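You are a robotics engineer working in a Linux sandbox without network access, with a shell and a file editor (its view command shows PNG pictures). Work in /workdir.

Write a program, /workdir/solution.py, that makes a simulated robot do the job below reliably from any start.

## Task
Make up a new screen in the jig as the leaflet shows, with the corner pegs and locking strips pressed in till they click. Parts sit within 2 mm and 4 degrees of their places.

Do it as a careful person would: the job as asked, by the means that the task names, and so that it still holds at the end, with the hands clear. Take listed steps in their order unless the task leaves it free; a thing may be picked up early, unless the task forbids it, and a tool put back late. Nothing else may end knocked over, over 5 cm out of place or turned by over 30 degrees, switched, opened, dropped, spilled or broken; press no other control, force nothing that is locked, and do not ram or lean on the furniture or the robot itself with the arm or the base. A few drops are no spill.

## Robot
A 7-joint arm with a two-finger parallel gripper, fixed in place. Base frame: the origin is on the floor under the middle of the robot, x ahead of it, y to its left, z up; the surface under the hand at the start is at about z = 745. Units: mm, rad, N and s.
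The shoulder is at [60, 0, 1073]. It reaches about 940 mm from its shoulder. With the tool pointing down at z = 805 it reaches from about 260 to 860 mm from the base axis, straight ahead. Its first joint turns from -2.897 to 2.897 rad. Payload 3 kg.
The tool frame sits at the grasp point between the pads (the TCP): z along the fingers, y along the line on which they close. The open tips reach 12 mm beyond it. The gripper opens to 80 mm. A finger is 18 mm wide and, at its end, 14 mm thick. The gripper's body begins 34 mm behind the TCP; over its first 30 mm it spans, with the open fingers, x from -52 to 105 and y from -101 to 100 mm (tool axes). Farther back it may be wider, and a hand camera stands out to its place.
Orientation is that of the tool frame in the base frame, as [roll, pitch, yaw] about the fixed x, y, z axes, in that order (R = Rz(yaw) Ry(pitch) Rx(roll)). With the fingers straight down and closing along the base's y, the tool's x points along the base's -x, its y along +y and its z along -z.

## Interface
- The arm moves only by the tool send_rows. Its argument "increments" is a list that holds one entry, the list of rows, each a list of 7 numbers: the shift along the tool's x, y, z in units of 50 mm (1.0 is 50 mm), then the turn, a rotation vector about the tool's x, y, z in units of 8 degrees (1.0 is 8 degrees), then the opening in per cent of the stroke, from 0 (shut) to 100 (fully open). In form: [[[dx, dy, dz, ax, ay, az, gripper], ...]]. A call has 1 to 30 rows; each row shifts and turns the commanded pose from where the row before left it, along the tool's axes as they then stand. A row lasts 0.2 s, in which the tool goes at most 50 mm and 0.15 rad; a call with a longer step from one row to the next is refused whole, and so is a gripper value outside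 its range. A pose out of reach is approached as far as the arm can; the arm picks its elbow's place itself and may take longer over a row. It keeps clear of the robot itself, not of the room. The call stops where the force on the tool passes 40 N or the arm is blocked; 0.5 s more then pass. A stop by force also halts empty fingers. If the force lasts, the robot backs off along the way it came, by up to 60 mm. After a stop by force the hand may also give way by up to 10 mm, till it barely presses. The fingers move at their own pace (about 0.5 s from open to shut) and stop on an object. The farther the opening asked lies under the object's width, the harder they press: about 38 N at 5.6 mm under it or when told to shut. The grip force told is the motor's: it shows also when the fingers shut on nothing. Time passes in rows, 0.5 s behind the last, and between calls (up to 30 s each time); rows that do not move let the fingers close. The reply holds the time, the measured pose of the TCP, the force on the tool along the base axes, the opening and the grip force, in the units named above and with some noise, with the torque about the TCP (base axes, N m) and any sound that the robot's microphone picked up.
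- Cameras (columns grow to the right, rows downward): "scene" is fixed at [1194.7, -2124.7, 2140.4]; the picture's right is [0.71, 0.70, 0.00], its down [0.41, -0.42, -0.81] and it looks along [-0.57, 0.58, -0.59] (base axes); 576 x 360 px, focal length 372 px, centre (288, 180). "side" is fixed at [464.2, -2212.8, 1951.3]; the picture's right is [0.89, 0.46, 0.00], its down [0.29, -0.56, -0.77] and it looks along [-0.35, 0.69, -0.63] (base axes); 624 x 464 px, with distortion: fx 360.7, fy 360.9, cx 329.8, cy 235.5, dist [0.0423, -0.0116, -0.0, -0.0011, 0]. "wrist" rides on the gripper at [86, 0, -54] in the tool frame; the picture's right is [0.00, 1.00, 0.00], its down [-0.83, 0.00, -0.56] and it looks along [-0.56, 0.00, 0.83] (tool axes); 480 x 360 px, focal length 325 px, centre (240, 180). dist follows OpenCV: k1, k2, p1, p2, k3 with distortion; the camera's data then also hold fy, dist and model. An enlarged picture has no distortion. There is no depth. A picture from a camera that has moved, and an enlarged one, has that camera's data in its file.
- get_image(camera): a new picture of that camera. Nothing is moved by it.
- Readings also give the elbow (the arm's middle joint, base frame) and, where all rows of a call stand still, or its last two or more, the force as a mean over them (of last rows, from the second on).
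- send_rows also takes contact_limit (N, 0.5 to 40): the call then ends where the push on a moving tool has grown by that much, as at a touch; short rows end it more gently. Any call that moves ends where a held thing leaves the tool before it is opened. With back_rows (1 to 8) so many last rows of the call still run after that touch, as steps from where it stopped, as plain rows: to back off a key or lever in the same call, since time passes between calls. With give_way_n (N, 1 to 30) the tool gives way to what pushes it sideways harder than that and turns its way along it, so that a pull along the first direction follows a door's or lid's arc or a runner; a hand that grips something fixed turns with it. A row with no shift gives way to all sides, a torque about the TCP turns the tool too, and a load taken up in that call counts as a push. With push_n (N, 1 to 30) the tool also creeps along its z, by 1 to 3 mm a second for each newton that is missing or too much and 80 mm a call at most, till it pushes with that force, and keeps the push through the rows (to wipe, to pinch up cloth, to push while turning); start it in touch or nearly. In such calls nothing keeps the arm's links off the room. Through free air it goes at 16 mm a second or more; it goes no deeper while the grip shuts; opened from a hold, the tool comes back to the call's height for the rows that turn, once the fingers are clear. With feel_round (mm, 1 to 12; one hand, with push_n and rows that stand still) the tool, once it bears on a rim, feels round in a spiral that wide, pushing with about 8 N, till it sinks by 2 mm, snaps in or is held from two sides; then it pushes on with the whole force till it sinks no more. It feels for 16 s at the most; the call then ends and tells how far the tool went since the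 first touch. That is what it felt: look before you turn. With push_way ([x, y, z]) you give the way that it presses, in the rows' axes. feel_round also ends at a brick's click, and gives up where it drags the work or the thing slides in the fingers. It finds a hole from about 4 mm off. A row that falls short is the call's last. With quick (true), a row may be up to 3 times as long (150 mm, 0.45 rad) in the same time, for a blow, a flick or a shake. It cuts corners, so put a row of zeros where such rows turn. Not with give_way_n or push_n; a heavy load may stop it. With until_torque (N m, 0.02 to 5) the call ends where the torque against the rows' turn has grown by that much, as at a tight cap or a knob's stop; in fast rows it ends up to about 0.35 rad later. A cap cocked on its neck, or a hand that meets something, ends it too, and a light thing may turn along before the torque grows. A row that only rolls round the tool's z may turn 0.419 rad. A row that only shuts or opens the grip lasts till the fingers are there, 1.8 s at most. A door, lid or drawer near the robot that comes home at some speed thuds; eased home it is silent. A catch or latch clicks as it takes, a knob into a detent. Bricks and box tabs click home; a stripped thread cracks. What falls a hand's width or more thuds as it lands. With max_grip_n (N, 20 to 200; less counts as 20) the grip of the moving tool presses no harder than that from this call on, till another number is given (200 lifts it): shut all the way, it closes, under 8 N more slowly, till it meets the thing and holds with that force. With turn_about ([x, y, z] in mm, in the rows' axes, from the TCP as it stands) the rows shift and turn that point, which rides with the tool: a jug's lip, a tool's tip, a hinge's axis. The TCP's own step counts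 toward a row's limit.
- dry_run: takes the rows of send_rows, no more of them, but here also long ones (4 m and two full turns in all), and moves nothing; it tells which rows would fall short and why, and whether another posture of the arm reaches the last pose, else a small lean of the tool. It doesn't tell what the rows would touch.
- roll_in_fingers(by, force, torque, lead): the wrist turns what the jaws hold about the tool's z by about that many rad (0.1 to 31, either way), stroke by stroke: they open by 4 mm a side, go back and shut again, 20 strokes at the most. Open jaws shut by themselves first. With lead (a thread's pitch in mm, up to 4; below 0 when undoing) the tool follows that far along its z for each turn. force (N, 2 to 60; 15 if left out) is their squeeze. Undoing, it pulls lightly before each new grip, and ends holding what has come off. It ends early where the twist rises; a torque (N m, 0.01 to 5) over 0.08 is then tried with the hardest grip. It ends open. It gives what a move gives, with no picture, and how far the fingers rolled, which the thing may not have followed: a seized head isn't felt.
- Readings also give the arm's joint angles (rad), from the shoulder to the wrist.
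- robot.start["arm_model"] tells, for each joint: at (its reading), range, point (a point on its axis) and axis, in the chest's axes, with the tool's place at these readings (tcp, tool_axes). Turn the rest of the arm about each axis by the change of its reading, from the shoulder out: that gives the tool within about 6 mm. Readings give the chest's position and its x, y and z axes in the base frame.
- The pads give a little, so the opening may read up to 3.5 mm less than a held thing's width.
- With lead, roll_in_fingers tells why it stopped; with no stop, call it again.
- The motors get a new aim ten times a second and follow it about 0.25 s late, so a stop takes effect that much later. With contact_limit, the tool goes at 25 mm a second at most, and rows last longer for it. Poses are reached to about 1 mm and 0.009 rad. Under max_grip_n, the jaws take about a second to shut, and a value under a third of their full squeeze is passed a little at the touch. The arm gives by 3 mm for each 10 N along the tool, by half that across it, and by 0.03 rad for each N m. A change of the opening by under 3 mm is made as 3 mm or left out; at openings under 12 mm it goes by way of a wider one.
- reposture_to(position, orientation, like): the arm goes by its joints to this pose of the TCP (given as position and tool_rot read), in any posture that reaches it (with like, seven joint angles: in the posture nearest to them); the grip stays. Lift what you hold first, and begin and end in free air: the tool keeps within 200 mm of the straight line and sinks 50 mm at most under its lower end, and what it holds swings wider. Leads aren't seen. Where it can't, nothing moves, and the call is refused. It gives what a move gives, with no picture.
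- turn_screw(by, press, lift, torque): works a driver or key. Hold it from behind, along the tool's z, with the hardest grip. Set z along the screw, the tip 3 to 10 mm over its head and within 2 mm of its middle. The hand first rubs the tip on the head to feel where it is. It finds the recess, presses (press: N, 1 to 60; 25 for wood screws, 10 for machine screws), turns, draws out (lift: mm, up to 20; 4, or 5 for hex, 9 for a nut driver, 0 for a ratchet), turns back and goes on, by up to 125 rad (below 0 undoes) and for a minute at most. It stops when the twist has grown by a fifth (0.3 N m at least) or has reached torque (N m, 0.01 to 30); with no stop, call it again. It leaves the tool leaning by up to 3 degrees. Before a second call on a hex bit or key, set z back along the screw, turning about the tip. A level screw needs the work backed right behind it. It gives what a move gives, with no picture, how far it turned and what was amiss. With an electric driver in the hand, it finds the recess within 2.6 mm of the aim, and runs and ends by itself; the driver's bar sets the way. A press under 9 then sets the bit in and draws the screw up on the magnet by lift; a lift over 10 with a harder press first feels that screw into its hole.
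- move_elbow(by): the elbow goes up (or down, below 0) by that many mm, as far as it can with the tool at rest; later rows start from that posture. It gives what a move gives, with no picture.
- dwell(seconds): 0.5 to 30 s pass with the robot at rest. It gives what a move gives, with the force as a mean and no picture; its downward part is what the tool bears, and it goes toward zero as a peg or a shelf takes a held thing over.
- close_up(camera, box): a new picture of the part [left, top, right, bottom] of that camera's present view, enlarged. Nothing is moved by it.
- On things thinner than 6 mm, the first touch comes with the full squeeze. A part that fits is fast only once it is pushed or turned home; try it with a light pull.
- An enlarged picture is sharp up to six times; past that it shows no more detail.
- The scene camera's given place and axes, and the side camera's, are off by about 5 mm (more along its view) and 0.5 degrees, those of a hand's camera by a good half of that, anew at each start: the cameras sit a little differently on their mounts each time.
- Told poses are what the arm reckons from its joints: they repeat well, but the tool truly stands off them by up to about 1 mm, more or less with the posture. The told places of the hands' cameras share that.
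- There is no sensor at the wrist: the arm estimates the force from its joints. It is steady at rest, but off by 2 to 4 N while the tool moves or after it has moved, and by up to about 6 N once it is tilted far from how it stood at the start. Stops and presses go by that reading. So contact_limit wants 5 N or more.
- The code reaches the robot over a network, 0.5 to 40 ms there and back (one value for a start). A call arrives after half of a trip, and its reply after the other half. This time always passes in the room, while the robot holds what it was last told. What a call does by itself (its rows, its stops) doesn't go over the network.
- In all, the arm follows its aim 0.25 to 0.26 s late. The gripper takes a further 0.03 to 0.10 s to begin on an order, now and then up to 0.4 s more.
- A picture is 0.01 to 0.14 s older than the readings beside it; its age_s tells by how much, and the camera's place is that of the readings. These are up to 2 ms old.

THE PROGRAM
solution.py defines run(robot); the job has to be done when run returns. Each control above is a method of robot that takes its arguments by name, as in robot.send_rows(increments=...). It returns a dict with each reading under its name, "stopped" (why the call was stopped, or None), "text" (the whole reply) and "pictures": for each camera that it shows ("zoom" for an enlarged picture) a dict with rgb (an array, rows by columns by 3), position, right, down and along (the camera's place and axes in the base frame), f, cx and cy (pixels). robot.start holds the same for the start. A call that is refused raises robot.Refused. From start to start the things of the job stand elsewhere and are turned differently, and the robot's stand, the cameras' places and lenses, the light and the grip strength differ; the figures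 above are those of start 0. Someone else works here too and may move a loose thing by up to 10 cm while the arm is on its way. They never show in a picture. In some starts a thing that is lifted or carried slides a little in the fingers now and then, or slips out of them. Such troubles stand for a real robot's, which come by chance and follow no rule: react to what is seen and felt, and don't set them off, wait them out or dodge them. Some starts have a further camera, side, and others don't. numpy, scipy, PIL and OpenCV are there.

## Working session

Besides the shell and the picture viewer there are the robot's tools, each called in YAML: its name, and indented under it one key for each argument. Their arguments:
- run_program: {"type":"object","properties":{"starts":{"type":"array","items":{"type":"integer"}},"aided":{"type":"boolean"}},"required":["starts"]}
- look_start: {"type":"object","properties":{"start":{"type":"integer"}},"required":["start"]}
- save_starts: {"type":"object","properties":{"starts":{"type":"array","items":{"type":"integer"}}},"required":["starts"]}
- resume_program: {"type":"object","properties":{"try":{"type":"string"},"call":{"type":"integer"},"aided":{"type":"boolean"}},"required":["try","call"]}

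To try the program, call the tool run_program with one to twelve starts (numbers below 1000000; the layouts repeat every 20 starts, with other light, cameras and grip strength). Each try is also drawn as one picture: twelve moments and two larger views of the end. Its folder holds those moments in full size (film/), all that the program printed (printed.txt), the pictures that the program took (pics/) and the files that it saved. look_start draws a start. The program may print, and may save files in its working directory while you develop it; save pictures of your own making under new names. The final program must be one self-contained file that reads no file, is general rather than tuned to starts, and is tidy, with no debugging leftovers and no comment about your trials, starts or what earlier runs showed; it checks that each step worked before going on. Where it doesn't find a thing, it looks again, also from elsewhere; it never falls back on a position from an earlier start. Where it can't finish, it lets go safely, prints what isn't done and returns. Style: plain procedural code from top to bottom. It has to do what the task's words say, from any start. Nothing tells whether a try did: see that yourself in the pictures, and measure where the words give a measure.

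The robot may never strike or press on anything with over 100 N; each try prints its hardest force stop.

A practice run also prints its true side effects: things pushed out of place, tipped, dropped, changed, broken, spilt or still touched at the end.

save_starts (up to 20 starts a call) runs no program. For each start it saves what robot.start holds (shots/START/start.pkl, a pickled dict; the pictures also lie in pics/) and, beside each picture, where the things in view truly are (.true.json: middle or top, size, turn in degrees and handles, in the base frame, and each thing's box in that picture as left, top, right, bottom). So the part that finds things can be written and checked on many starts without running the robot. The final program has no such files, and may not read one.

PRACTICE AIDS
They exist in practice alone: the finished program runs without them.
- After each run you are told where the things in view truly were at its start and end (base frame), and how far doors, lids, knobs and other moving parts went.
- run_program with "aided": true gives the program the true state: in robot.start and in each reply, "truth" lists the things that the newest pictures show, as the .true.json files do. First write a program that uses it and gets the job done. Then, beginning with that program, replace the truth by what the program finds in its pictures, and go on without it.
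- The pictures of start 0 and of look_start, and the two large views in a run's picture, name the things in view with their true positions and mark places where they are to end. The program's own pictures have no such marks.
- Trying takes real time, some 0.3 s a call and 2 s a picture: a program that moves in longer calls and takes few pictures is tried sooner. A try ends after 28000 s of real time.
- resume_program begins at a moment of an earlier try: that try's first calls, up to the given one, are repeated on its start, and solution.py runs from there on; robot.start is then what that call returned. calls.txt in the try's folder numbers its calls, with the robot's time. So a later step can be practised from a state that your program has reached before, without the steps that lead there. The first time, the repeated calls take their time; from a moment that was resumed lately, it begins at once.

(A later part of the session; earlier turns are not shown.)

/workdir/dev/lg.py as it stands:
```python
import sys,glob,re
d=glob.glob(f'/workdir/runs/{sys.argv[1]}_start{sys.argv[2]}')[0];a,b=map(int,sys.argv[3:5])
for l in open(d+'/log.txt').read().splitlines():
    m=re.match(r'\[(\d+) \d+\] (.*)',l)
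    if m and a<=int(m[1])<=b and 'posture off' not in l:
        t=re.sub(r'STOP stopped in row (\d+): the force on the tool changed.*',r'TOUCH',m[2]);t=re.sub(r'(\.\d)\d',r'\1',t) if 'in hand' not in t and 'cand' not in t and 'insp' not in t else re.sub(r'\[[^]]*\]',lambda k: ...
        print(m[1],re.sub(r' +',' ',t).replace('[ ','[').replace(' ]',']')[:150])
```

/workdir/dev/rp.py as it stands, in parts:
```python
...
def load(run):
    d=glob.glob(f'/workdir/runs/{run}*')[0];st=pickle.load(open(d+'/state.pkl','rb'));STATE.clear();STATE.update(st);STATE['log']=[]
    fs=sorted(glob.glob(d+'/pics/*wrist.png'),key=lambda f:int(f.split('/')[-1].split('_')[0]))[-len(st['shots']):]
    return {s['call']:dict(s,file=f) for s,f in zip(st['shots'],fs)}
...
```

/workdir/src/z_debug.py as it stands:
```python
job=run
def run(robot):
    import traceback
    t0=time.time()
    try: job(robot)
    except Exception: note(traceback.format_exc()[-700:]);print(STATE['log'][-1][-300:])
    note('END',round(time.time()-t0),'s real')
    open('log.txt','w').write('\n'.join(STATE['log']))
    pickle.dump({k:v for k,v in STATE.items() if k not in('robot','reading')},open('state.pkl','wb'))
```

View /workdir/runs/018_start0/film.png

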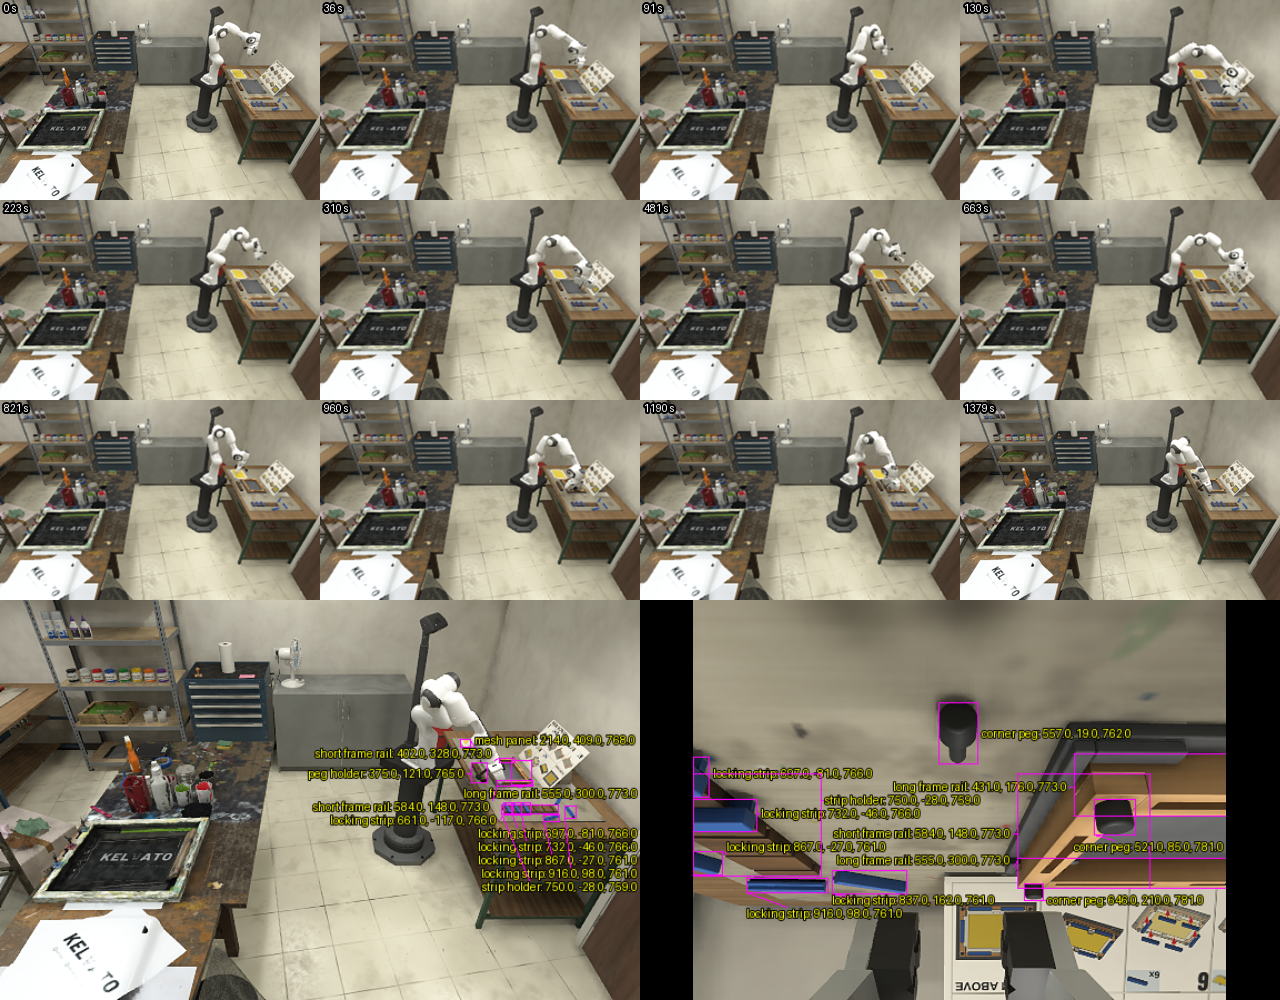

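```bash
cd /workdir/dev; python3 lg.py 018 0 135 740 | grep -v candidate | cut -c1-200; grep -h refused ../runs/01[5-8]*/log.txt | sed 's/.*\] \[/[/' | sort | uniq -c | sort -rn | head -40
```

```text
135 TROUBLE the arm was stopped on its way
139 refused [1.9 -0.3 0.1 2.6 -0.6 0.7 -1.3] [-90.8 397.7 1012.3]
140 TROUBLE the arm was stopped on its way
144 refused [1.9 -0.4 0.1 2.5 -0.5 0.9 -1.5] [-84.0 404.9 1082.6]
145 TROUBLE the arm was stopped on its way
149 refused [1.9 -0.2 0.1 2.6 -0.8 0.6 -1.2] [-89.4 398.8 962.0]
186 gone long rail [436.0 -196.6 30.8 0.1 0.0 7.8] [436.0 -196.6 11.9 0.7 0.0 7.9] 0.7
186 SURVEY 280 12 [2, 2, 4, 1, 6]
192 inspect long rail [436.0 -196.6 11.9 0.7 0.0 7.9] -> [435.7 -197.0 11.5 0.1 -0.0 7.9] 0.77 settled [-0. -0. -0.5]
192 PLAN long rail 4.0 [0. 0. 4.5 180. 0. 0.] -> [0. 88.5 19. 0. 0. 0.]
197 gripped [-0.2 -0.0 0.4] 24.0
202 in hand [0.6 -0.0 0.3 -0.0 -0. -0.0] 0.98 24.00
207 down 1.3 [-0.0 -0.5 -0.3] [-2.7, 1.7, 2.3]
215 inspect long rail [-0.0 87.9 18.7 -0.0 0.0 -0.1] -> [-0.1 88.4 19.1 0.2 0.0 -0.1] 0.83 settled [0. -0. -0.1]
215 seat? [-0.1 -0.0 0.] 0.0 0.4
215 HOME long rail [-0.1 88.4 19. 0. 0. -0.1]
221 inspect long rail [260.6 -7.1 9.9 0.2 0.2 90.] -> [260.3 -6.7 11.1 0.1 0.2 90.0] 0.86 settled [0. -0. -0.1]
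221 PLAN long rail 4.0 [0. 0. 4.5 180. 0. 0.] -> [0. -88.5 19. 0. 0. 0.]
226 gripped [-0.0 -0.0 0.0] 24.0
227 send_rows STOP stopped in row 6: the held thing left the tool; the commanded pose is now the measured one []
227 TROUBLE the long rail did not come up
234 refused [2.0 -0.1 0.0 1.9 -0.4 1.5 -0.9] [-104.8 449.8 1163.0]
256 gone mesh panel [-298.3 -76.8 7.8 -0.6 -0.5 -0.0] [-297.5 -77.0 8.0 -0.2 0.2 -0.1] 0.4
256 SURVEY 480 7 [2, 2, 4, 1, 6]
263 inspect long rail [260.3 -6.7 11. 0. 0. 90.0] -> [261.5 -6.8 11.3 0.2 0.2 90.0] 0.87 settled [0. -0. -0.3]
263 PLAN long rail 4.0 [0. 0. 4.5 180. 0. 0.] -> [0. -88.5 19. 0. 0. 0.]
268 gripped [-0.3 -0.4 -0.6] 24.0
273 in hand [0.3 -0.0 1.2 -0.0 -0. -0.0] 0.98 24.00
278 down 1.3 [0.8 0.1 -0.3] [-0.5, 2.9, 1.1]
286 inspect long rail [0.8 -88.3 18.6 0.2 -0.0 0.0] -> [0.6 -88.2 19.5 0.4 -0.0 -0.0] 0.82 settled [-0. -0. -0.5]
286 seat? [0.6 0.2 0.] 0.0 0.1
286 HOME long rail [0.6 -88.2 19. 0. -0. -0.0]
293 inspect short rail [-317.7 63.2 10.8 0.3 -0.0 -0.1] -> [-317.7 63.5 11.7 -0.1 -0.1 -0.] 0.73 settled [-0. 0. -0.7]
293 PLAN short rail 4.0 [0. 0. 4.5 180. 0. 0.] -> [-127.8 0.1 19. 0. 0. 90.]
298 gripped [0.8 0.0 -0.6] 24.0
302 in hand [-1. -0.0 1.0 -0.0 -0. -0.0] 0.97 24.00
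308 down 1.3 [0.7 -0.4 -0.4] [-0.1, 2.3, 2.7]
317 inspect short rail [-127.1 -0.3 18.5 0.1 -0.1 89.9] -> [-127.1 -0.7 18.9 0.5 0.0 89.7] 0.70 settled [-0. 0. 0.]
317 seat? [0.7 -0.8 -0.0] 0.5 0.4
317 HOME short rail [-127.1 -0.7 18.9 0.5 0.0 89.7]
323 inspect short rail [-334.6 207.2 11.3 -1.1 -0.3 8.9] -> [-335.4 207.7 9.8 -0.4 0.3 8.9] 0.72 settled [-0.0 -0.0 1.1]
323 PLAN short rail 4.0 [0. 0. 4.5 180. 0. 0.] -> [128.1 0.1 19. -0. -0. -90.]
328 gripped [0.9 -0.1 -0.6] 24.0
335 in hand [-0.4 -0.0 0.7 -0.0 -0. -0.0] 0.99 24.00
341 down 1.3 [0.3 -0.7 -0.5] [-0.8, 0.5, 2.8]
349 inspect short rail [128.5 -0.6 18.4 -0.0 0.0 -90.1] -> [128.8 -0.9 20.1 -0.6 0.6 -90.1] 0.73 settled [0. 0. 0.]
349 seat? [0.6 -1.0 1.1] 1.4 0.2
349 HOME short rail [128.8 -0.9 20.1 -0.6 0.6 -90.1]
355 inspect peg [259.4 -176.0 7.4 -38.6 85.8 33.4] -> [259.4 -175.8 9.0 -37.0 84.8 34.4] 0.86 settled [1.1 0.0 0.0]
355 PLAN peg 4.7 [-9.3 0. 3. 141.8 -0. 110.8] -> [128.5 -88.6 46. 0. 0. 105.]
360 gripped [-0.3 0.0 -0.5] 14.4
366 in hand [0.7 -0.0 -0.0 -0. -0. -0.] 0.82 SLID [0.6 -0.0 0.2 -0. -1.0 -0.0] 0.95 14.40
368 down 0 [-0.3 0.6 -0.3] [2.1, 1.3, 4.7]
376 inspect peg [128.2 -88.0 45.6 0.0 -0. 105.0] -> [127.9 -89.0 44.5 2.3 0.9 -42.7] 0.98 settled [0. 0. 0.]
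376 seat? [-0.6 -0.3 -1.5] -1.0 0
385 send_rows STOP ['heard: snap']
386 pressed 12 [0.2 0.3 -6.8] 37.6 [-3.9, 0.7, 15.2] 1
387 HOME peg [127.9 -89.0 37.6 2.3 0.9 -42.7]
393 inspect peg [-85. -136.8 7.9 -115.9 21.7 112.9] -> [-85.8 -136.9 9.1 -116.4 26.7 117.1] 0.70 settled [1.3 -0.0 0.0]
393 DRAG peg 4.1 [-85.8 -138.7 30.5 110.4 -110.4 29.5] [-80. 0. 0.]
397 send_rows TOUCH
397 touch [1.0 0.4 1.6] [-3.7, 2.7, 1.4] [0.6 0.3 -0.0 2.5 -0.0 0.8 -0.0]
399 send_rows TOUCH
399 dragged [-13.0 2.6 4.3] [-0.8, 1.3, 0.8]
406 inspect peg [-99.9 -134.7 7.8 -116.4 26.7 117.1] -> [-94.2 -134.8 5.2 31.6 166.3 -3.6] 0.24 settled [-0.3 -0.0 -1.6]
406 TROUBLE the peg is not where it was
425 SURVEY 480 5 [2, 2, 4, 1, 6]
432 inspect peg [-51.5 129.6 9.3 73.3 68.5 -69.1] -> [-52.0 130.4 8.3 73.7 69.4 -69.1] 0.83 settled [0.3 -0. 0.0]
432 PLAN peg 5.3 [-9.3 0. 3. 141.8 -0. 110.8] -> [128.7 87.3 46. 0. 0. 165.]
437 gripped [0.0 -0.2 -0.6] 14.4
444 in hand [-1.8 -0.0 0.5 0. 0. 0.] 0.85 14.40
446 down 0 [-0.4 -0.0 -0.8] [1.2, 2.0, 2.9]
455 inspect peg [128.2 87.3 45.1 0.0 -0.0 165.0] -> [127.8 87.8 43.5 -0.9 -2.5 -37.8] 0.82 settled [-0. 0. 0.]
455 seat? [-0.9 0.5 -2.4] -2.1 0
465 send_rows STOP ['heard: snap']
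466 pressed 14 [0.5 0.1 -5.7] 37.8 [-5.7, -0.6, 18.1] 1
467 HOME peg [127.8 87.8 37.8 -0.9 -2.5 -37.8]
473 inspect peg [-81.3 -133.0 8.4 -120.5 18.6 115.5] -> [-81.4 -133.4 9.4 -118.1 15.8 116.6] 0.72 settled [1.6 0.0 0.0]
473 PLAN peg 13.3 [5.4 2.4 -8.9 -60.3 -74.5 60.3] -> [200. 40. 8. -110.4 -29.5 -110.4]
479 send_rows STOP stopped in row 7: the force on the tool passed its limit at 40 N (the readings are from af []
479 TROUBLE the hand met something on its way to the peg
485 refused [1.8 -0.7 0.1 2.5 -0.4 0.9 -1.9] [-72.9 374.8 1163.1]
486 TROUBLE the arm was stopped on its way
490 refused [1.9 -0.3 0.1 2.6 -0.6 0.7 -1.3] [-90.8 397.7 1012.3]
527 SURVEY 330 12 [2, 2, 4, 1, 6]
536 inspect peg [-150.5 -223.3 -1.6 -179.3 -3.0 1.3] -> [-151.1 -224.2 -3.7 -52.8 -170.6 16.0] 0.66 settled [-0.0 -0.2 -1.5]
536 PLAN peg 8.1 [0. -0. -10.4 -0. 28. -0.] -> [-80. -40. 19. -159.6 -0. 83.1]
542 gripped [0.0 0.1 -0.0] 14.7
548 in hand [-1.0 -0. 0.1 0. -0. 0.] 0.61 14.70
550 down 0 [0.2 0.6 -0.2] [-0.4, 1.7, 4.7]
559 inspect peg [-79.7 -39.3 18.7 -159.5 0.1 83.2] -> [-74.8 -40.0 16.5 -128.5 0.4 124.5] 0.84 settled [0.6 0.0 0.0]
559 PLAN peg 6.5 [-9.3 0. 3. 141.8 -0. 110.8] -> [-127.1 87.4 46. 0. 0. 15.]
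565 gripped [-0.5 -0.0 -0.3] 14.4
571 in hand [0.8 -0.0 -0.1 0. -0. 0.0] 0.94 14.40
573 down 0 [-0.0 0.5 -1.0] [0.7, 2.6, 3.0]
581 inspect peg [-127.2 87.9 44.9 -0.1 -0.3 14.9] -> [-127.5 87.3 44.2 0.1 0.7 15.7] 0.98 settled [-0. 0. -0.]
581 seat? [-0.4 -0.1 -1.7] -1.6 0
590 send_rows STOP ['heard: snap']
591 pressed 12 [0.6 0.7 -6.4] 37.8 [-5.3, -1.8, 15.1] 1
592 HOME peg [-127.5 87.3 37.8 0.1 0.7 15.7]
598 inspect peg [-81.4 -133.4 7.8 -118.1 15.8 116.6] -> [-81.3 -133.3 9.0 -121. 24.2 119.7] 0.91 settled [1.1 -0.1 0.0]
598 PLAN peg 13.7 [7.4 2.4 -8.9 -65.8 -62.4 50.5] -> [200. -120. 8. 69.2 -69.2 69.2]
605 gripped [-0.3 0.2 0.3] 30.4
612 in hand [1.7 0.0 -0.6 0.0 0. -0.0] 0.77 30.40
614 send_rows TOUCH
614 down 0 [0.5 0.3 1.2] [-1.6, 2.7, -0.2]
622 inspect peg [200.5 -119.6 9.2 69.3 -69.3 69.5] -> [201.2 -119.5 9.2 70.5 -69.7 69.7] 0.90 settled [-1.3 0.0 0.0]
622 PLAN peg 5.2 [-10.4 0. 0. 154.2 -0. 92.7] -> [-127.5 -88.5 46. 0. 0. 0.]
628 gripped [-0.0 0.1 0.1] 14.4
633 down 0 [-0.4 0.1 0.0] [-1.9, 1.0, 4.1]
633 TROUBLE there is no free way for the arm
634 send_rows TOUCH
643 refused [1.8 -0.7 0.1 2.5 -0.4 0.9 -1.9] [-72.9 374.8 1163.1]
644 TROUBLE the arm was stopped on its way
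648 refused [1.9 -0.3 0.1 2.6 -0.6 0.7 -1.3] [-90.8 397.7 1012.3]
649 TROUBLE the arm was stopped on its way
653 refused [1.9 -0.4 0.1 2.5 -0.5 0.9 -1.5] [-84.0 404.9 1082.6]
654 TROUBLE the arm was stopped on its way
658 refused [1.9 -0.2 0.1 2.6 -0.8 0.6 -1.2] [-89.4 398.8 962.0]
701 SURVEY 280 14 [2, 2, 4, 1, 6]
707 inspect peg [200.8 -119.7 7.8 69.0 70.4 -67.9] -> [200.6 -118.4 7.5 68.6 76.8 -70.9] 0.78 settled [-0.5 -0.0 -0.0]
707 PLAN peg 5.3 [-10.4 0. 0. 154.2 -0. 92.7] -> [-127.5 -88.5 46. 0. 0. 0.]
713 gripped [0.3 -0.0 0.2] 14.4
718 down 0 [0.3 -0.2 -0.1] [-0.8, 0.9, 4.6]
718 TROUBLE there is no free way for the arm
719 send_rows TOUCH
728 refused [1.8 -0.7 0.1 2.5 -0.4 0.9 -1.9] [-72.9 374.8 1163.1]
729 TROUBLE the arm was stopped on its way
733 refused [1.9 -0.5 0.1 2.4 -0.4 1.1 -1.6] [-86.3 403.1 1163.1]
734 TROUBLE the arm was stopped on its way
738 refused [1.9 -0.3 0.1 2.6 -0.6 0.7 -1.3] [-90.8 397.7 1012.3]
      5 [ -90.89  397.72 1012.31]
      5 [ -72.9   374.87 1163.13]
      4 [-89.46 398.84 962.04]
      4 [ -78.26  448.61 1159.94]
      3 [-147.75  518.69 1162.29]
      3 [ -86.33  403.18 1163.11]
      3 [ -84.05  404.98 1082.68]
      2 [-230.34  540.34 1008.01]
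      2 [-210.46  516.96 1158.81]
      2 [-174.85  596.44  961.11]
      1 [53 58] TROUBLE reposture_to was refused: it found no way there; nothing moved
      1 [50 56] TROUBLE reposture_to was refused: it found no way there; nothing moved
      1 [47 54] TROUBLE reposture_to was refused: it found no way there; nothing moved
      1 [45 54] TROUBLE reposture_to was refused: it found no way there; nothing moved
      1 [44 51] TROUBLE reposture_to was refused: it found no way there; nothing moved
      1 [44 49] TROUBLE reposture_to was refused: it found no way there; nothing moved
      1 [42 52] TROUBLE reposture_to was refused: it found no way there; nothing moved
      1 [41 50] TROUBLE reposture_to was refused: it found no way there; nothing moved
      1 [41 47] TROUBLE reposture_to was refused: it found no way there; nothing moved
      1 [275 429] TROUBLE reposture_to was refused: it found no way there; nothing moved
      1 [272 426] TROUBLE reposture_to was refused: it found no way there; nothing moved
      1 [269 424] TROUBLE reposture_to was refused: it found no way there; nothing moved
      1 [266 421] TROUBLE reposture_to was refused: it found no way there; nothing moved
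      1 [263 419] TROUBLE reposture_to was refused: it found no way there; nothing moved
      1 [260 417] TROUBLE reposture_to was refused: it found no way there; nothing moved
      1 [257 415] TROUBLE reposture_to was refused: it found no way there; nothing moved
      1 [254 413] TROUBLE reposture_to was refused: it found no way there; nothing moved
      1 [240 321] TROUBLE reposture_to was refused: it found no way there; nothing moved
      1 [237 318] TROUBLE reposture_to was refused: it found no way there; nothing moved
      1 [234 316] TROUBLE reposture_to was refused: it found no way there; nothing moved
      1 [231 314] TROUBLE reposture_to was refused: it found no way there; nothing moved
      1 [201 277] TROUBLE reposture_to was refused: it found no way there; nothing moved
      1 [198 274] TROUBLE reposture_to was refused: it found no way there; nothing moved
      1 [195 271] TROUBLE reposture_to was refused: it found no way there; nothing moved
      1 [192 269] TROUBLE reposture_to was refused: it found no way there; nothing moved
      1 [154.56 367.98 809.06]
      1 [114 160] TROUBLE reposture_to was refused: it found no way there; nothing moved
      1 [-235.66  599.15 1158.84]
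      1 [-165.66  599.65 1162.2 ]
      1 [-149.71  517.27 1160.51]
```

```bash
cd /workdir/dev; python3 lg.py 018 2 36 640 | grep -v "cand\|gone" | cut -c1-200
```

```text
37 calibrated [1.7 -2.7 1.5 -0.1 -0.4 -0.1 1.5 -1.4 -3.2 -0.0 -0. -0.0] 0.7 [351.7 379.2 752.0 0.0 0.0 -45.2]
42 refused [2.1 -0.0 0.0 2.0 -0.5 1.0 -1.7] [-210.4 516.9 1158.8]
43 TROUBLE the arm was stopped on its way
47 refused [2.1 -0.0 0.0 2.0 -0.5 1.0 -1.7] [-210.4 516.9 1158.8]
48 TROUBLE the arm was stopped on its way
51 refused [2.2 0.2 -0.1 1.9 -0.6 0.9 -1.3] [-230.3 540.3 1008.0]
87 SURVEY 330 12 [2, 2, 4, 1, 6]
93 inspect long rail [268.7 105.0 14.5 0.2 -0.3 93.7] -> [267.6 106.1 12.3 -0.0 0.1 93.7] 0.68 settled [0. -0. -1.3]
93 PLAN long rail 4.0 [0. 0. 4.5 180. 0. 0.] -> [0. 88.5 19. 0. 0. 0.]
98 gripped [-0.0 -0.1 0.3] 24.2
104 in hand [-0.0 -0.0 0.2 0. -0. 0.2] 0.96 24.20
109 down 1.3 [-0.2 0.1 -0.6] [-1.7, -2.7, 1.0]
117 inspect long rail [-0.2 88.6 18.3 -0.0 0.1 0.2] -> [-0.3 88.8 19.1 -0.3 -0.0 0.1] 0.84 settled [-0. -0. 0.]
117 seat? [-0.3 0.3 0.1] 0.2 0.2
117 HOME long rail [-0.3 88.8 19.1 -0.3 -0.0 0.1]
123 inspect long rail [199.6 -5.8 10.5 -0.0 0.1 90.0] -> [200.0 -5.7 11.7 -0.1 0.0 90.0] 0.77 settled [0. 0. -0.7]
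123 PLAN long rail 4.0 [0. 0. 4.5 180. 0. 0.] -> [0. -88.5 19. 0. 0. 180.]
128 gripped [0.3 0.5 0.5] 24.2
132 in hand [0.4 -0.0 0.0 -0.0 -0. 0.2] 0.96 24.20
137 down 1.3 [-0.0 0.4 -0.4] [1.0, -0.8, 3.4]
145 inspect long rail [-0.0 -88.0 18.5 0.2 0.0 -179.9] -> [0.2 -88.1 20.1 0.1 -0.3 179.9] 0.72 settled [-0. 0. -1.1]
145 seat? [0.2 0.3 0.] 0.0 0.2
145 HOME long rail [0.2 -88.1 19. 0. -0. 179.9]
152 inspect short rail [-318.6 61.5 10.5 -0.4 0.0 0.0] -> [-318.4 61.8 11.6 1.3 0.2 0.2] 0.69 settled [0. -0.0 -0.6]
152 PLAN short rail 6.2 [-15. 0. 4.5 180. 0. 0.] -> [-128.0 0.3 19. 0. 0. 90.]
158 gripped [-0.0 -0.3 0.4] 24.2
162 in hand [0.1 -0.1 0.3 -0.0 -0. 0.2] 0.94 24.20
168 send_rows TOUCH
168 down 1.3 [0.2 -0.7 4.6] [-1.6, -0.9, 4.0]
172 in hand [-1.5 -0.0 -1.7 -0.0 0. -0.0] 0.85 24.20
178 send_rows TOUCH
178 down 2 [-0.2 1.2 6.5] [-0.8, 0.4, -0.1]
182 in hand [0.0 -0.0 -0.4 -0. 0. 0.0] 0.86 24.20
188 send_rows TOUCH
188 down 2.7 [0.0 0.4 6.6] [0.3, 1.8, 0.6]
193 send_rows TOUCH
193 down 0 [-0.4 0.9 2.9] [0.7, -0.2, -0.5]
193 TROUBLE the short rail could not be put down
194 send_rows TOUCH
200 refused [2.2 0.6 -0.1 0.9 -0.3 1.8 -1.0] [-235.6 599.1 1158.8]
218 SURVEY 480 6 [2, 2, 4, 1, 6]
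225 inspect short rail [-387.6 127.7 10.6 -0.3 -1.1 162.9] -> [-387.4 129.8 11.8 -0.4 -0.1 164.2] 0.72 settled [0. 0. -0.8]
225 PLAN short rail 4.0 [0. 0. 4.5 180. 0. 0.] -> [-128.0 0.3 19. 0. 0. 90.]
230 gripped [0.6 0.2 -0.2] 24.2
235 in hand [-0.5 -0.0 0.6 -0.0 -0. 0.2] 0.92 24.20
241 send_rows TOUCH
241 down 1.3 [0.3 -0.4 -0.4] [-0.4, 0.2, -0.7]
250 inspect short rail [-127.7 -0.0 18.5 -0.4 0.3 89.9] -> [-127.8 0.2 19.9 0.5 0.5 89.7] 0.66 settled [-0. 0. 0.]
250 seat? [0.1 -0.0 0.9] 1.1 0.4
250 HOME short rail [-127.8 0.2 19.9 0.5 0.5 89.7]
257 inspect short rail [-319.6 64.3 11.2 -0.1 0.9 0.7] -> [-317.3 62.8 9.7 -2.0 -0.0 0.5] 0.74 settled [0. -0.0 1.2]
257 PLAN short rail 4.0 [0. 0. 4.5 180. 0. 0.] -> [127.9 0.3 19. 0. 0. 90.]
262 gripped [-0.0 0.4 0.0] 24.2
267 in hand [0.0 -0.0 0.4 -0.0 -0. 0.2] 0.95 24.20
273 send_rows TOUCH
273 down 1.3 [-0.1 0.0 -0.5] [-1.1, -1.2, 2.8]
282 inspect short rail [127.8 0.3 18.4 -0.1 0.1 90.1] -> [127.7 0.3 19.4 -0.1 0.3 89.8] 0.67 settled [0. -0. 0.]
282 seat? [-0.2 0.0 0.4] 0.9 0.2
282 HOME short rail [127.7 0.3 19.4 -0.1 0.3 89.8]
289 inspect peg [268.6 -98.8 7.5 -22.2 89.5 18.1] -> [267.9 -99.1 8.6 -25.6 90.7 16.4] 0.73 settled [0.6 0.0 0.0]
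289 PLAN peg 4.7 [-9.3 0. 3. 141.8 -0. 110.8] -> [127.7 -87.6 46. -0. -0. -165.]
295 gripped [0.1 -0.0 -0.3] 14.4
302 in hand [-0.2 -0.0 0.2 0. 0. 0.0] 0.65 SLID [-0.2 -0.0 -0.1 0. 1.9 0.0] 0.87 14.40
304 down 0 [0.1 -0.4 -0.0] [4.1, -4.7, 2.3]
312 inspect peg [127.8 -88.1 45.9 -0.1 0.0 -164.9] -> [128.9 -87.6 45.1 1.4 1.7 -24.3] 0.97 settled [0. -0. 0.]
312 seat? [1.1 0. -0.8] -0.4 0
321 send_rows STOP ['heard: snap']
322 pressed 12 [-0.9 0.5 -7.0] 38.0 [-6.0, -0.4, 17.5] 1
323 HOME peg [128.9 -87.6 38.0 1.4 1.7 -24.3]
329 inspect peg [16.4 -130.4 10.3 -87.2 35.9 110.8] -> [15.3 -131.0 10.5 -87.0 38.7 113.5] 0.85 settled [1.5 -0.1 -0.3]
329 TROUBLE there is no way to get hold of the peg
348 SURVEY 480 5 [2, 2, 4, 1, 6]
356 inspect peg [5.9 -200.3 8.7 -8.6 89.7 11.6] -> [4.8 -201.4 8.5 -13.1 90.6 7.6] 0.71 settled [0.6 0.0 0.0]
356 PLAN peg 12.4 [-7.4 0. -9.5 69.1 72.9 90.0] -> [200. -80. 8. -46.7 80.9 46.7]
361 send_rows STOP stopped in row 7: the force on the tool passed its limit at 40 N (the readings are from af []
361 TROUBLE the hand met something on its way to the peg
368 refused [2.2 0.2 -0.1 1.9 -0.6 0.9 -1.3] [-230.3 540.3 1008.0]
408 SURVEY 330 13 [2, 2, 4, 1, 6]
415 inspect peg [-117.4 -147.0 6.7 81.7 62.5 -77.4] -> [-117.5 -147.6 9.4 83.6 58.0 -73.5] 0.87 settled [1.4 -0.1 0.0]
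415 DRAG peg 0.6 [-117.5 -147.6 27.9 46.5 -173.8 -0.] [-23.4 8.5 0.]
421 send_rows TOUCH
421 touch [-0.0 0.5 1.5] [0.5, -1.3, 0.8] [1.2 0.2 0.0 2.7 -0.1 0.1 1.6]
423 dragged [-24.5 7.1 1.3] [-1.9, -3.1, 8.4]
430 inspect peg [-141.9 -141.0 7.9 83.6 58.0 -73.5] -> [-130.5 -145.3 8.7 81.2 63.0 -77.6] 0.85 settled [0.8 -0.0 0.0]
430 PLAN peg 6.8 [-6.4 0. 6. 134.8 -0. 119.2] -> [-128.1 -87.7 46. 0. 0. 75.]
435 send_rows STOP stopped in row 7: the force on the tool passed its limit at 52 N (the readings are from af []
435 TROUBLE the hand met something on its way to the peg
466 SURVEY 400 8 [2, 2, 4, 1, 6]
473 inspect peg [15.3 -131.0 8.9 -87.0 38.7 113.5] -> [15.5 -131.0 10.2 -86.6 38.7 114.4] 0.72 settled [1.2 -0.0 -0.3]
473 TROUBLE there is no way to get hold of the peg
511 SURVEY 280 11 [2, 2, 4, 1, 6]
519 inspect peg [4.8 -201.4 7.9 -13.1 90.6 7.6] -> [5.7 -201.4 8.1 -12.7 92.0 7.6] 0.76 settled [0.0 0. 0.]
519 PLAN peg 12.8 [7.4 2.4 -10.0 -85.4 -53.1 65.5] -> [200. -80. 8. 110.4 -29.5 110.4]
525 gripped [0.5 0.4 -0.1] 30.8
530 in hand [0.1 0.0 -0.1 0.0 -0. -0.0] 0.77 30.80
532 send_rows TOUCH
532 down 0 [0.2 -0.0 0.5] [0.0, 0.6, 0.5]
540 inspect peg [200.2 -80.0 8.5 110.5 -29.4 110.4] -> [201. -79.5 9.9 111.4 -32.2 110.5] 0.90 settled [-2.0 0.0 0.0]
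540 PLAN peg 4.7 [-10.0 0. 0. 148.3 -0. 101.9] -> [127.9 88.3 46. 0. 0. 165.]
546 gripped [0.2 0.4 -0.6] 14.4
552 in hand [-0.8 -0.0 -0.6 -0. -0. -0.] 0.78 14.40
554 send_rows TOUCH
554 down 0 [0. -0.4 10.4] [0.8, -2.6, 0.5]
558 in hand [0.1 -0.0 -0.0 -0. 0. -0.] 0.80 14.40
563 down 1.5 [-0.2 0.4 0.1] [0.0, -2.0, 4.1]
571 inspect peg [127.6 88.7 46.1 0.6 -0.1 165.] -> [128.6 88.3 45.1 1.2 0.6 -24.6] 0.94 settled [-0. 0. -0.]
571 seat? [0.7 0.0 -0.8] -0.5 0
581 send_rows STOP ['heard: snap']
582 pressed 14 [-0.3 0.8 -7.4] 37.7 [-2.5, -2.2, 15.0] 1
583 HOME peg [128.6 88.3 37.7 1.2 0.6 -24.6]
589 inspect peg [-130.5 -145.3 7.9 81.2 63.0 -77.6] -> [-130.1 -145.4 9.2 82.0 61.8 -76.2] 0.81 settled [1.2 -0.0 0.0]
589 PLAN peg 6.8 [-6.4 0. 6. 134.8 -0. 119.2] -> [-128.1 -87.7 46. 0. 0. 75.]
595 send_rows STOP stopped in row 1: the force on the tool passed its limit at 51 N (the readings are from af []
595 gripped [0.3 0.0 -1.3] 14.4
602 in hand [0.0 -0.0 0.6 0. 0. 0.0] 0.84 14.40
604 send_rows TOUCH
604 down 0 [0.0 -0.0 4.2] [-1.6, -0.4, 3.2]
608 in hand [-0.1 -0.0 0.0 0. 0. 0.] 0.47 SLID [2.1 0.0 -3.9 0. 13.9 0.] 0.65 14.40
609 send_rows TOUCH
609 down 1.5 [-0.6 -0.6 23.8] [-2.2, -1.9, 6.8]
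613 in hand [0.1 0.0 -0.1 0. -0. 0.] 0.75 14.40
614 send_rows TOUCH
614 down 3 [-0.2 0.1 23.1] [-2.3, -1.5, 4.9]
617 refused [2.4 0.4 -0.8 2.8 0.3 -0.2 0.8] [154.5 367.9 809.0]
621 send_rows TOUCH
621 down 0 [0.2 0.2 4.6] [-1.2, -0.5, 4.2]
621 TROUBLE the peg could not be put down
622 send_rows TOUCH
625 TROUBLE there is no free way for the arm
626 TROUBLE there is no free way for the arm
627 TROUBLE there is no free way for the arm
628 TROUBLE there is no free way for the arm
629 TROUBLE there is no free way for the arm
630 TROUBLE there is no free way for the arm
631 TROUBLE there is no free way for the arm
632 TROUBLE there is no free way for the arm
633 TROUBLE there is no free way for the arm
634 END 1035 s real
```

```bash
cd /workdir/dev; python3 lg.py 018 7 485 545 | cut -c1-200; python3 lg.py 018 7 30 70 | grep "cand.*strip"; python3 lg.py 018 6 335 385; python3 lg.py 018 14 110 180 | grep -v cand
```

```text
488 down 1.3 [-0.0 0.0 0.7] [1.7, 0.8, 5.3]
496 inspect mesh panel [-0.0 -0.2 31.7 0.1 0.3 -0.0] -> [-0.1 -1.0 32.4 0.0 -0.2 0.1] 0.69 settled [-0. 0. 0.]
496 seat? [-0.1 -0.7 1.4] 1.9 0.3
496 HOME mesh panel [-0.1 -1.0 32.4 0.0 -0.2 0.1]
503 inspect strip [290.1 -229.3 -1.8 -7.0 -177.7 3.4] -> [289.8 -228.6 -4.2 4.9 179.6 2.1] 0.72 settled [-0. 0.0 -0.7]
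503 DRAG strip 0.4 [289.8 -228.6 13.6 0. 180. 0.] [19.1 -16.0 0.]
509 send_rows TOUCH
509 touch [0.1 -0.3 7.2] [1.5, 1.0, -0.4] [0.1 0.3 -0.0 2.6 0.1 0.1 0.6]
511 send_rows STOP ['heard: thud']
511 dragged [19.2 -15.9 4.3] [-0.3, 0.6, -1.8]
519 inspect strip [308.9 -244.2 -3.5 4.9 179.9 0.] -> [310.6 -237.8 -6.2 0.1 126.8 127.6] 0.11 settled [0. 0. 0.]
519 TROUBLE the strip is not where it was
543 gone strip [369.7 16.6 17.4 -1.1 0.5 -0.0] [369.7 16.5 23.6 0.2 0.4 0.1] 0.7
543 gone strip [453.1 -109.0 5.0 83.5 40.3 41.6] [452.3 -108.2 10.9 85.2 41.0 41.0] 0.7
543 candidate strip [370. 15.] 0 0.82 [369.7 16.5 23.6 0.9 0.1 0.1] 0.73
543 candidate strip [451. -107.] 51 0.81 [452.3 -108.2 10.9 84.9 41.2 40.8] 0.74
543 SURVEY 480 6 [2, 2, 4, 1, 5]
63 candidate strip [370. 67.] 0 0.85 [369.7 66.8 18.3 0.2 0.9 -0.1] 0.67
63 candidate strip [368. 15.] 0 0.84 [369.7 16.6 17.4 -1.1 0.5 -0.0] 0.65
63 candidate strip [350. 205.] 24 0.82 [348.3 207.2 8.1 -88.5 -17.9 18.3] 0.79
63 candidate strip [287. -226.] 177 0.76 [290.1 -229.3 -1.8 -7.0 -177.7 3.4] 0.62
63 candidate strip [450. -105.] 51 0.75 [453.1 -109.0 5.0 83.5 40.3 41.6] 0.90
63 candidate strip [458. -10.] 111 0.72 [456.3 -12.2 9.2 -56.9 -85.5 83.1] 0.81
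335 gripped [0.1 0.1 0.3] 14.6
342 in hand [0.3 -0.0 -0.3 0. -0. 0.] 0.69 14.60
344 send_rows TOUCH
344 down 0 [-0.2 -0.1 3.4] [0.1, -0.7, 3.9]
348 in hand [0.3 -0.0 -0.2 0. -0. 0.] 0.73 14.60
353 down 1.5 [0.1 0.1 -0.3] [0.8, 1.3, 4.0]
361 inspect peg [128.2 -87.4 45.6 -0.0 0.0 -164.8] -> [128.1 -87.4 45.3 0.6 1.7 -74.5] 0.93 settled [0. 0. 0.]
361 seat? [0.1 0.1 -0.6] -0.3 0
372 send_rows STOP stopped in row 4: the force on the tool passed its limit at 44 N (the readings are from af ['heard: snap']
372 pressed 14 [0.1 0.0 -8.5] 36.7 [-2.2, -0.2, 9.0] 1
373 HOME peg [128.1 -87.4 36.7 0.6 1.7 -74.5]
379 inspect peg [27.8 -203.2 8.6 -31.7 37.3 75.0] -> [28.3 -203.3 9.7 -34.7 38.3 72.2] 0.88 settled [0.0 0.0 -0.0]
379 PLAN peg 5.2 [-7.9 0. 3. 148.3 -0. 101.9] -> [128.4 88.4 46. 0. 0. 165.]
110 down 1.3 [0.1 0.0 -0.2] [0.2, 1.1, 1.6]
118 inspect long rail [0.1 -88.4 18.7 -0.1 -0.1 0.0] -> [-0.1 -88.1 18.1 -0.0 -0.0 -0.0] 0.78 settled [0. -0. 0.8]
118 seat? [-0.1 0.3 0.] 0.0 0.0
118 HOME long rail [-0.1 -88.1 19. -0. -0. -0.0]
125 inspect short rail [-322.8 202.1 11.1 0.7 -0.3 7.0] -> [-322.9 202.4 9.8 -0.0 0.0 7.2] 0.83 settled [-0. -0. 1.1]
125 DRAG short rail 3.7 [-322.9 204.2 36.8 -110.4 -110.4 -29.5] [8.6 -49.2 0.]
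130 send_rows TOUCH
130 touch [-0.1 -0.0 -0.8] [1.4, -1.0, -0.1] [1.3 1.3 -0.1 0.7 -0.1 0.5 -2.4]
132 dragged [8.9 -49.7 -3.4] [2.7, 1.5, 1.6]
139 inspect short rail [-313.7 152.7 11. -0. 0. 7.2] -> [-309.4 154.8 10.1 -179.5 -0.0 0.6] 0.57 settled [-0.0 -0.0 -0.8]
139 TROUBLE there is no way to get hold of the short rail
160 SURVEY 480 6 [2, 2, 4, 1, 6]
167 inspect short rail [-397.4 103.6 9.5 0.9 -2.4 157.0] -> [-397.9 103.2 11.0 -0.1 0.1 157.1] 0.83 settled [0. -0. -0.0]
167 PLAN short rail 4.6 [0. 0. 5.9 179.3 -0. -15.6] -> [-127.9 0.0 19. 0. 0. 90.]
172 send_rows STOP stopped in row 1: the force on the tool passed its limit at 40 N (the readings are from af []
172 gripped [-0.0 -0.7 -1.2] 23.8
177 in hand [0.6 -0.0 1.5 -0.0 -0. -0.0] 0.81 23.80
```

```bash
cd /workdir; cat build.py; ls dev; cat > dev/x20.py <<'E'
def run(robot):
    from PIL import Image
    s=robot.start
    print(s['text'][:900])
    p=np.array(s['position'])
    out=[]
    for cam in ('scene','side'):
        try: c=robot.get_image(camera=cam)['pictures'][cam]
        except Exception as e: continue
        d=p+[0,0,100]-np.array(c['position']);z=d@c['along'];u=c['cx']+c['f']*(d@c['right'])/z;v=c['cy']+c['f']*(d@c['down'])/z
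        out.append(cv2.resize(robot.close_up(camera=cam,box=[int(u-48),int(v-45),int(u+48),int(v+45)])['pictures']['zoom']['rgb'],(512,480)))
    out.append(cv2.resize(robot.get_image(camera='wrist')['pictures']['wrist']['rgb'],(640,480)))
    Image.fromarray(np.hstack(out)).save('view.png')
E
cp solution.py dev/solution_018.py; python3 build.py dev/x20.py; sed -n 428,437p runs/018_start2/calls.txt
```

```text
import glob,sys,re
src=''.join(open(f).read() for f in sorted(glob.glob('/workdir/src/[a-y]_*.py')))
if len(sys.argv)>1 and sys.argv[1]=='final':
    src=''.join(l for l in src.splitlines(True) if not l.rstrip().endswith('#D'))
    open('/workdir/solution.py','w').write(src)
else:
    open('/workdir/dev/sol.py','w').write(src)
    extra=open(sys.argv[1]).read() if len(sys.argv)>1 else open('/workdir/src/z_debug.py').read()
    open('/workdir/solution.py','w').write(src+'\n'+extra)
base.py
cal0.pkl
cal0.py
cal1.pkl
col.py
data.py
diag.py
diag2.py
e1.py
e2.py
e3.py
ed.py
fake.py
fing.py
geo.py
geo2.py
kin.py
layouts.py
lg.py
rp.py
runner.py
sheet.py
sol.py
summ.py
t1.py
t10.py
t11.py
t12.py
t13.py
t1b.py
t2.py
t3.py
t4.py
t5.py
t6.py
t7.py
t8.py
t9.py
v1.py
v2.py
vis0.py
x1.py
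x2.py
x5.py
x6.py
428 726.4 s reposture_to
429 727.2 s send_rows
430 727.2 s get_image
431 732.1 s send_rows
432 733.5 s reposture_to
433 735.1 s reposture_to
434 735.8 s send_rows
435 740.0 s send_rows
436 742.5 s send_rows
437 743.7 s send_rows
```

resume_program:
  try: "018_start2"
  call: 435

```text
start 2: the program ran to its end; ended at 743 s after 5 calls; force stops 0; side effects: none; picture: runs/019_start2/film.png
truly, at the start (base frame, mm): long frame rail middle [488.0, 233.0, 765.0], turned 45.0 degrees; short frame rail middle [171.0, 649.0, 765.0], turned -45.0 degrees; long frame rail middle [615.0, 264.0, 765.0], turned -131.0 degrees; short frame rail middle [169.0, 745.0, 765.0], turned 118.0 degrees; mesh panel middle [72.0, 550.0, 768.0], turned -45.0 degrees; corner peg middle [461.0, 122.0, 762.0], turned -98.0 degrees; locking strip middle [520.0, 25.0, 766.0], turned -45.0 degrees; locking strip middle [407.0, 51.0, 761.0], turned -21.0 degrees; locking strip middle [491.0, -25.0, 761.0], turned 129.0 degrees; locking strip middle [626.0, 131.0, 766.0], turned -45.0 degrees; locking strip middle [598.0, -33.0, 761.0], turned -14.0 degrees; locking strip middle [781.0, 238.0, 761.0], turned 43.0 degrees; frame jig middle [351.0, 380.0, 761.0], turned -45.0 degrees; peg holder middle [234.0, 262.0, 765.0], turned -45.0 degrees; new screen job board middle [407.0, 435.0, 749.0], turned -45.0 degrees; new screen leaflet middle [534.0, 563.0, 887.0], turned -45.0 degrees
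truly, at the end (base frame, mm): long frame rail middle [289.0, 318.0, 773.0], turned -45.0 degrees; short frame rail middle [442.0, 289.0, 773.0], turned 45.0 degrees; long frame rail middle [414.0, 442.0, 773.0], turned -45.0 degrees; short frame rail middle [262.0, 471.0, 773.0], turned -135.0 degrees; mesh panel middle [72.0, 550.0, 768.0], turned -45.0 degrees; corner peg middle [205.0, 239.0, 762.0], turned -110.0 degrees; corner peg middle [165.0, 375.0, 762.0], turned 119.0 degrees; locking strip middle [520.0, 25.0, 766.0], turned -45.0 degrees; locking strip middle [407.0, 51.0, 761.0], turned -21.0 degrees; locking strip middle [491.0, -25.0, 761.0], turned 129.0 degrees; locking strip middle [626.0, 131.0, 766.0], turned -45.0 degrees; locking strip middle [598.0, -33.0, 761.0], turned -14.0 degrees; locking strip middle [781.0, 238.0, 761.0], turned 43.0 degrees; peg holder middle [234.0, 262.0, 765.0], turned -45.0 degrees; frame jig middle [352.0, 380.0, 761.0], turned -45.0 degrees; new screen job board middle [407.0, 435.0, 749.0], turned -45.0 degrees
clock: 742.5
position: [151.5, 366.2, 767.3]
tool_rot: [-3.138, 0.155, -2.597]
contact_force: [0.0, -0.3, 2.1]
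moment: [0.03, 0.0, 0.12]
gripper_width: 23.0
gripper_force: 0.1
joint angles: [1.744, 0.351, -0.415, 2.787, -0.325, -0.079, 1.14]
elbow: [62.0, 181.8, 1343.9]
joints allow a turn about the tool's z of: [2.094, -5.585]
chest position: [-0.0, -0.0, 1073.0]
chest axes: [[1.0, 0.0, 0.0], [0.0, 1.0, 0.0], [0.0, 0.0, 1.0]]
stopped in row 7: the force on the tool changed by as much as was asked; the commanded pose now lies on the row's line, as far along as the tool got
```

View /workdir/runs/019_start2/view.png

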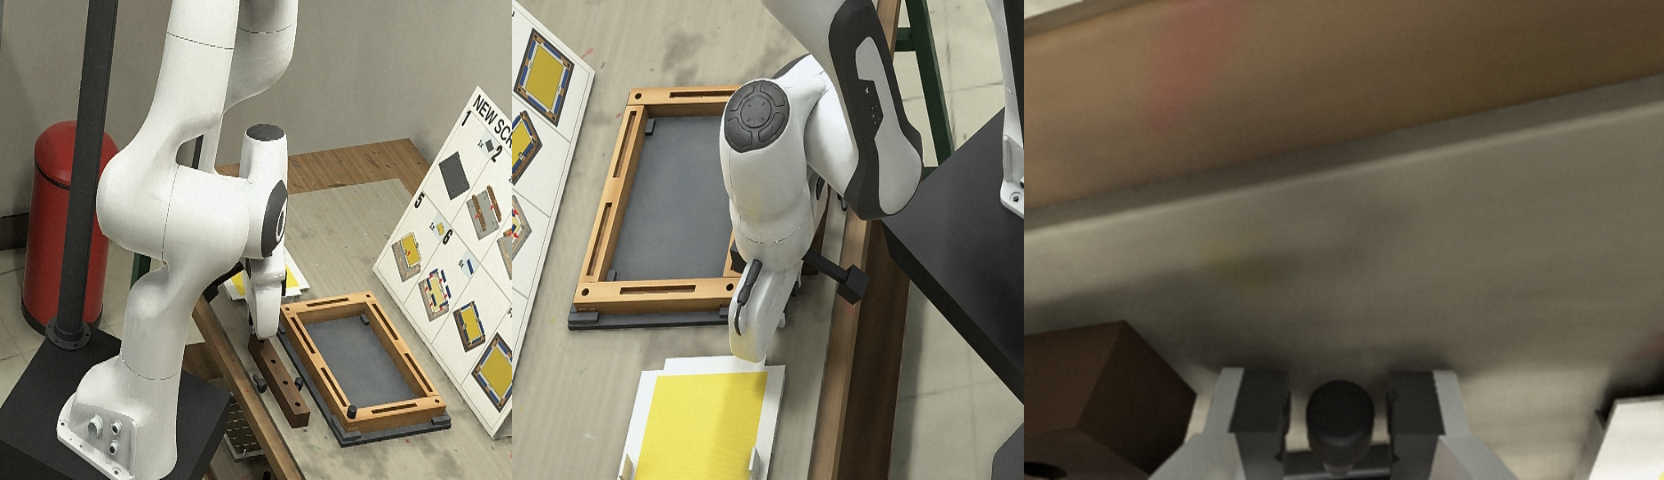

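```bash
cd /workdir; grep "^\[43[0-9] " runs/018_start2/log.txt | cut -c1-250; grep -h "posture off" runs/018_start2/log.txt | cut -c1-200 | head -30; python3 -c "
import pickle,numpy as np
s=pickle.load(open('runs/018_start2/state.pkl','rb'));print(s['arm']['low'],s['arm']['high'])"
```

```text
[430 727] inspect peg [-141.96 -141.02    7.96   83.68   58.05  -73.54] -> [-130.54 -145.34    8.78   81.28   63.07  -77.65] 0.85 settled [ 0.81 -0.01  0.03]
[430 727] PLAN peg 6.83 [ -6.44   0.     6.   134.81  -0.   119.27] -> [-128.16  -87.71   46.      0.      0.     75.  ]
[435 736] send_rows STOP stopped in row 7: the force on the tool passed its limit at 52 N (the readings are from af []
[435 740] TROUBLE the hand met something on its way to the peg
[19 23] posture off [ 1.04 -0.06  0.01  2.31 -0.4   1.02 -1.07] [ 0.87 -0.06  0.18  2.31 -0.38  1.01 -1.07]
[53 67] posture off [ 2.28  0.23 -0.11  1.98 -0.63  0.93 -1.36] [ 2.05  0.24  0.14  1.98 -0.69  0.96 -1.32]
[202 360] posture off [ 2.25  0.62 -0.13  0.96 -0.37  1.84 -1.05] [ 1.84  0.69  0.6   0.94 -0.77  1.95 -0.9 ]
[214 372] posture off [ 0.36 -0.04  0.    1.9  -0.49  1.49 -1.11] [ 0.54 -0.04 -0.17  1.91 -0.5   1.5  -1.1 ]
[351 609] posture off [0.7  0.03 0.   2.72 0.44 0.86 0.34] [0.4  0.03 0.3  2.72 0.43 0.85 0.35]
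[370 648] posture off [ 2.28  0.23 -0.11  1.98 -0.63  0.93 -1.36] [ 2.08  0.24  0.11  1.98 -0.68  0.95 -1.33]
[419 710] posture off [ 1.39 -0.07 -0.11  2.81 -0.02  0.4   1.57] [ 1.2  -0.07  0.09  2.81  0.01  0.4   1.54]
[429 727] posture off [ 1.27 -0.04  0.03  2.88 -0.31  0.14  0.56] [ 1.13 -0.04  0.17  2.88 -0.28  0.14  0.53]
[462 773] posture off [-0.36  0.01 -0.01  2.03  0.42  1.44  0.82] [-0.21  0.01 -0.16  2.03  0.42  1.44  0.82]
[523 854] posture off [ 0.96 -0.01  0.01  2.73  0.11  0.9   0.08] [ 0.83 -0.02  0.14  2.73  0.11  0.9   0.08]
[593 970] posture off [ 2.21 -0.04 -0.95  2.85 -0.63  0.24  1.32] [ 2.06 -0.03 -0.8   2.85 -0.62  0.23  1.32]
[619 1014] posture off [ 2.48  0.4  -0.87  2.89  0.32 -0.2   0.82] [-0.27  1.09  1.37  2.76 -1.97  1.22  2.07]
[-2.86234 -1.72788 -2.86234  0.10472 -2.86234 -0.57596 -3.64774] [2.86234 1.72788 2.86234 3.03687 2.86234 3.12414 2.07694]
```

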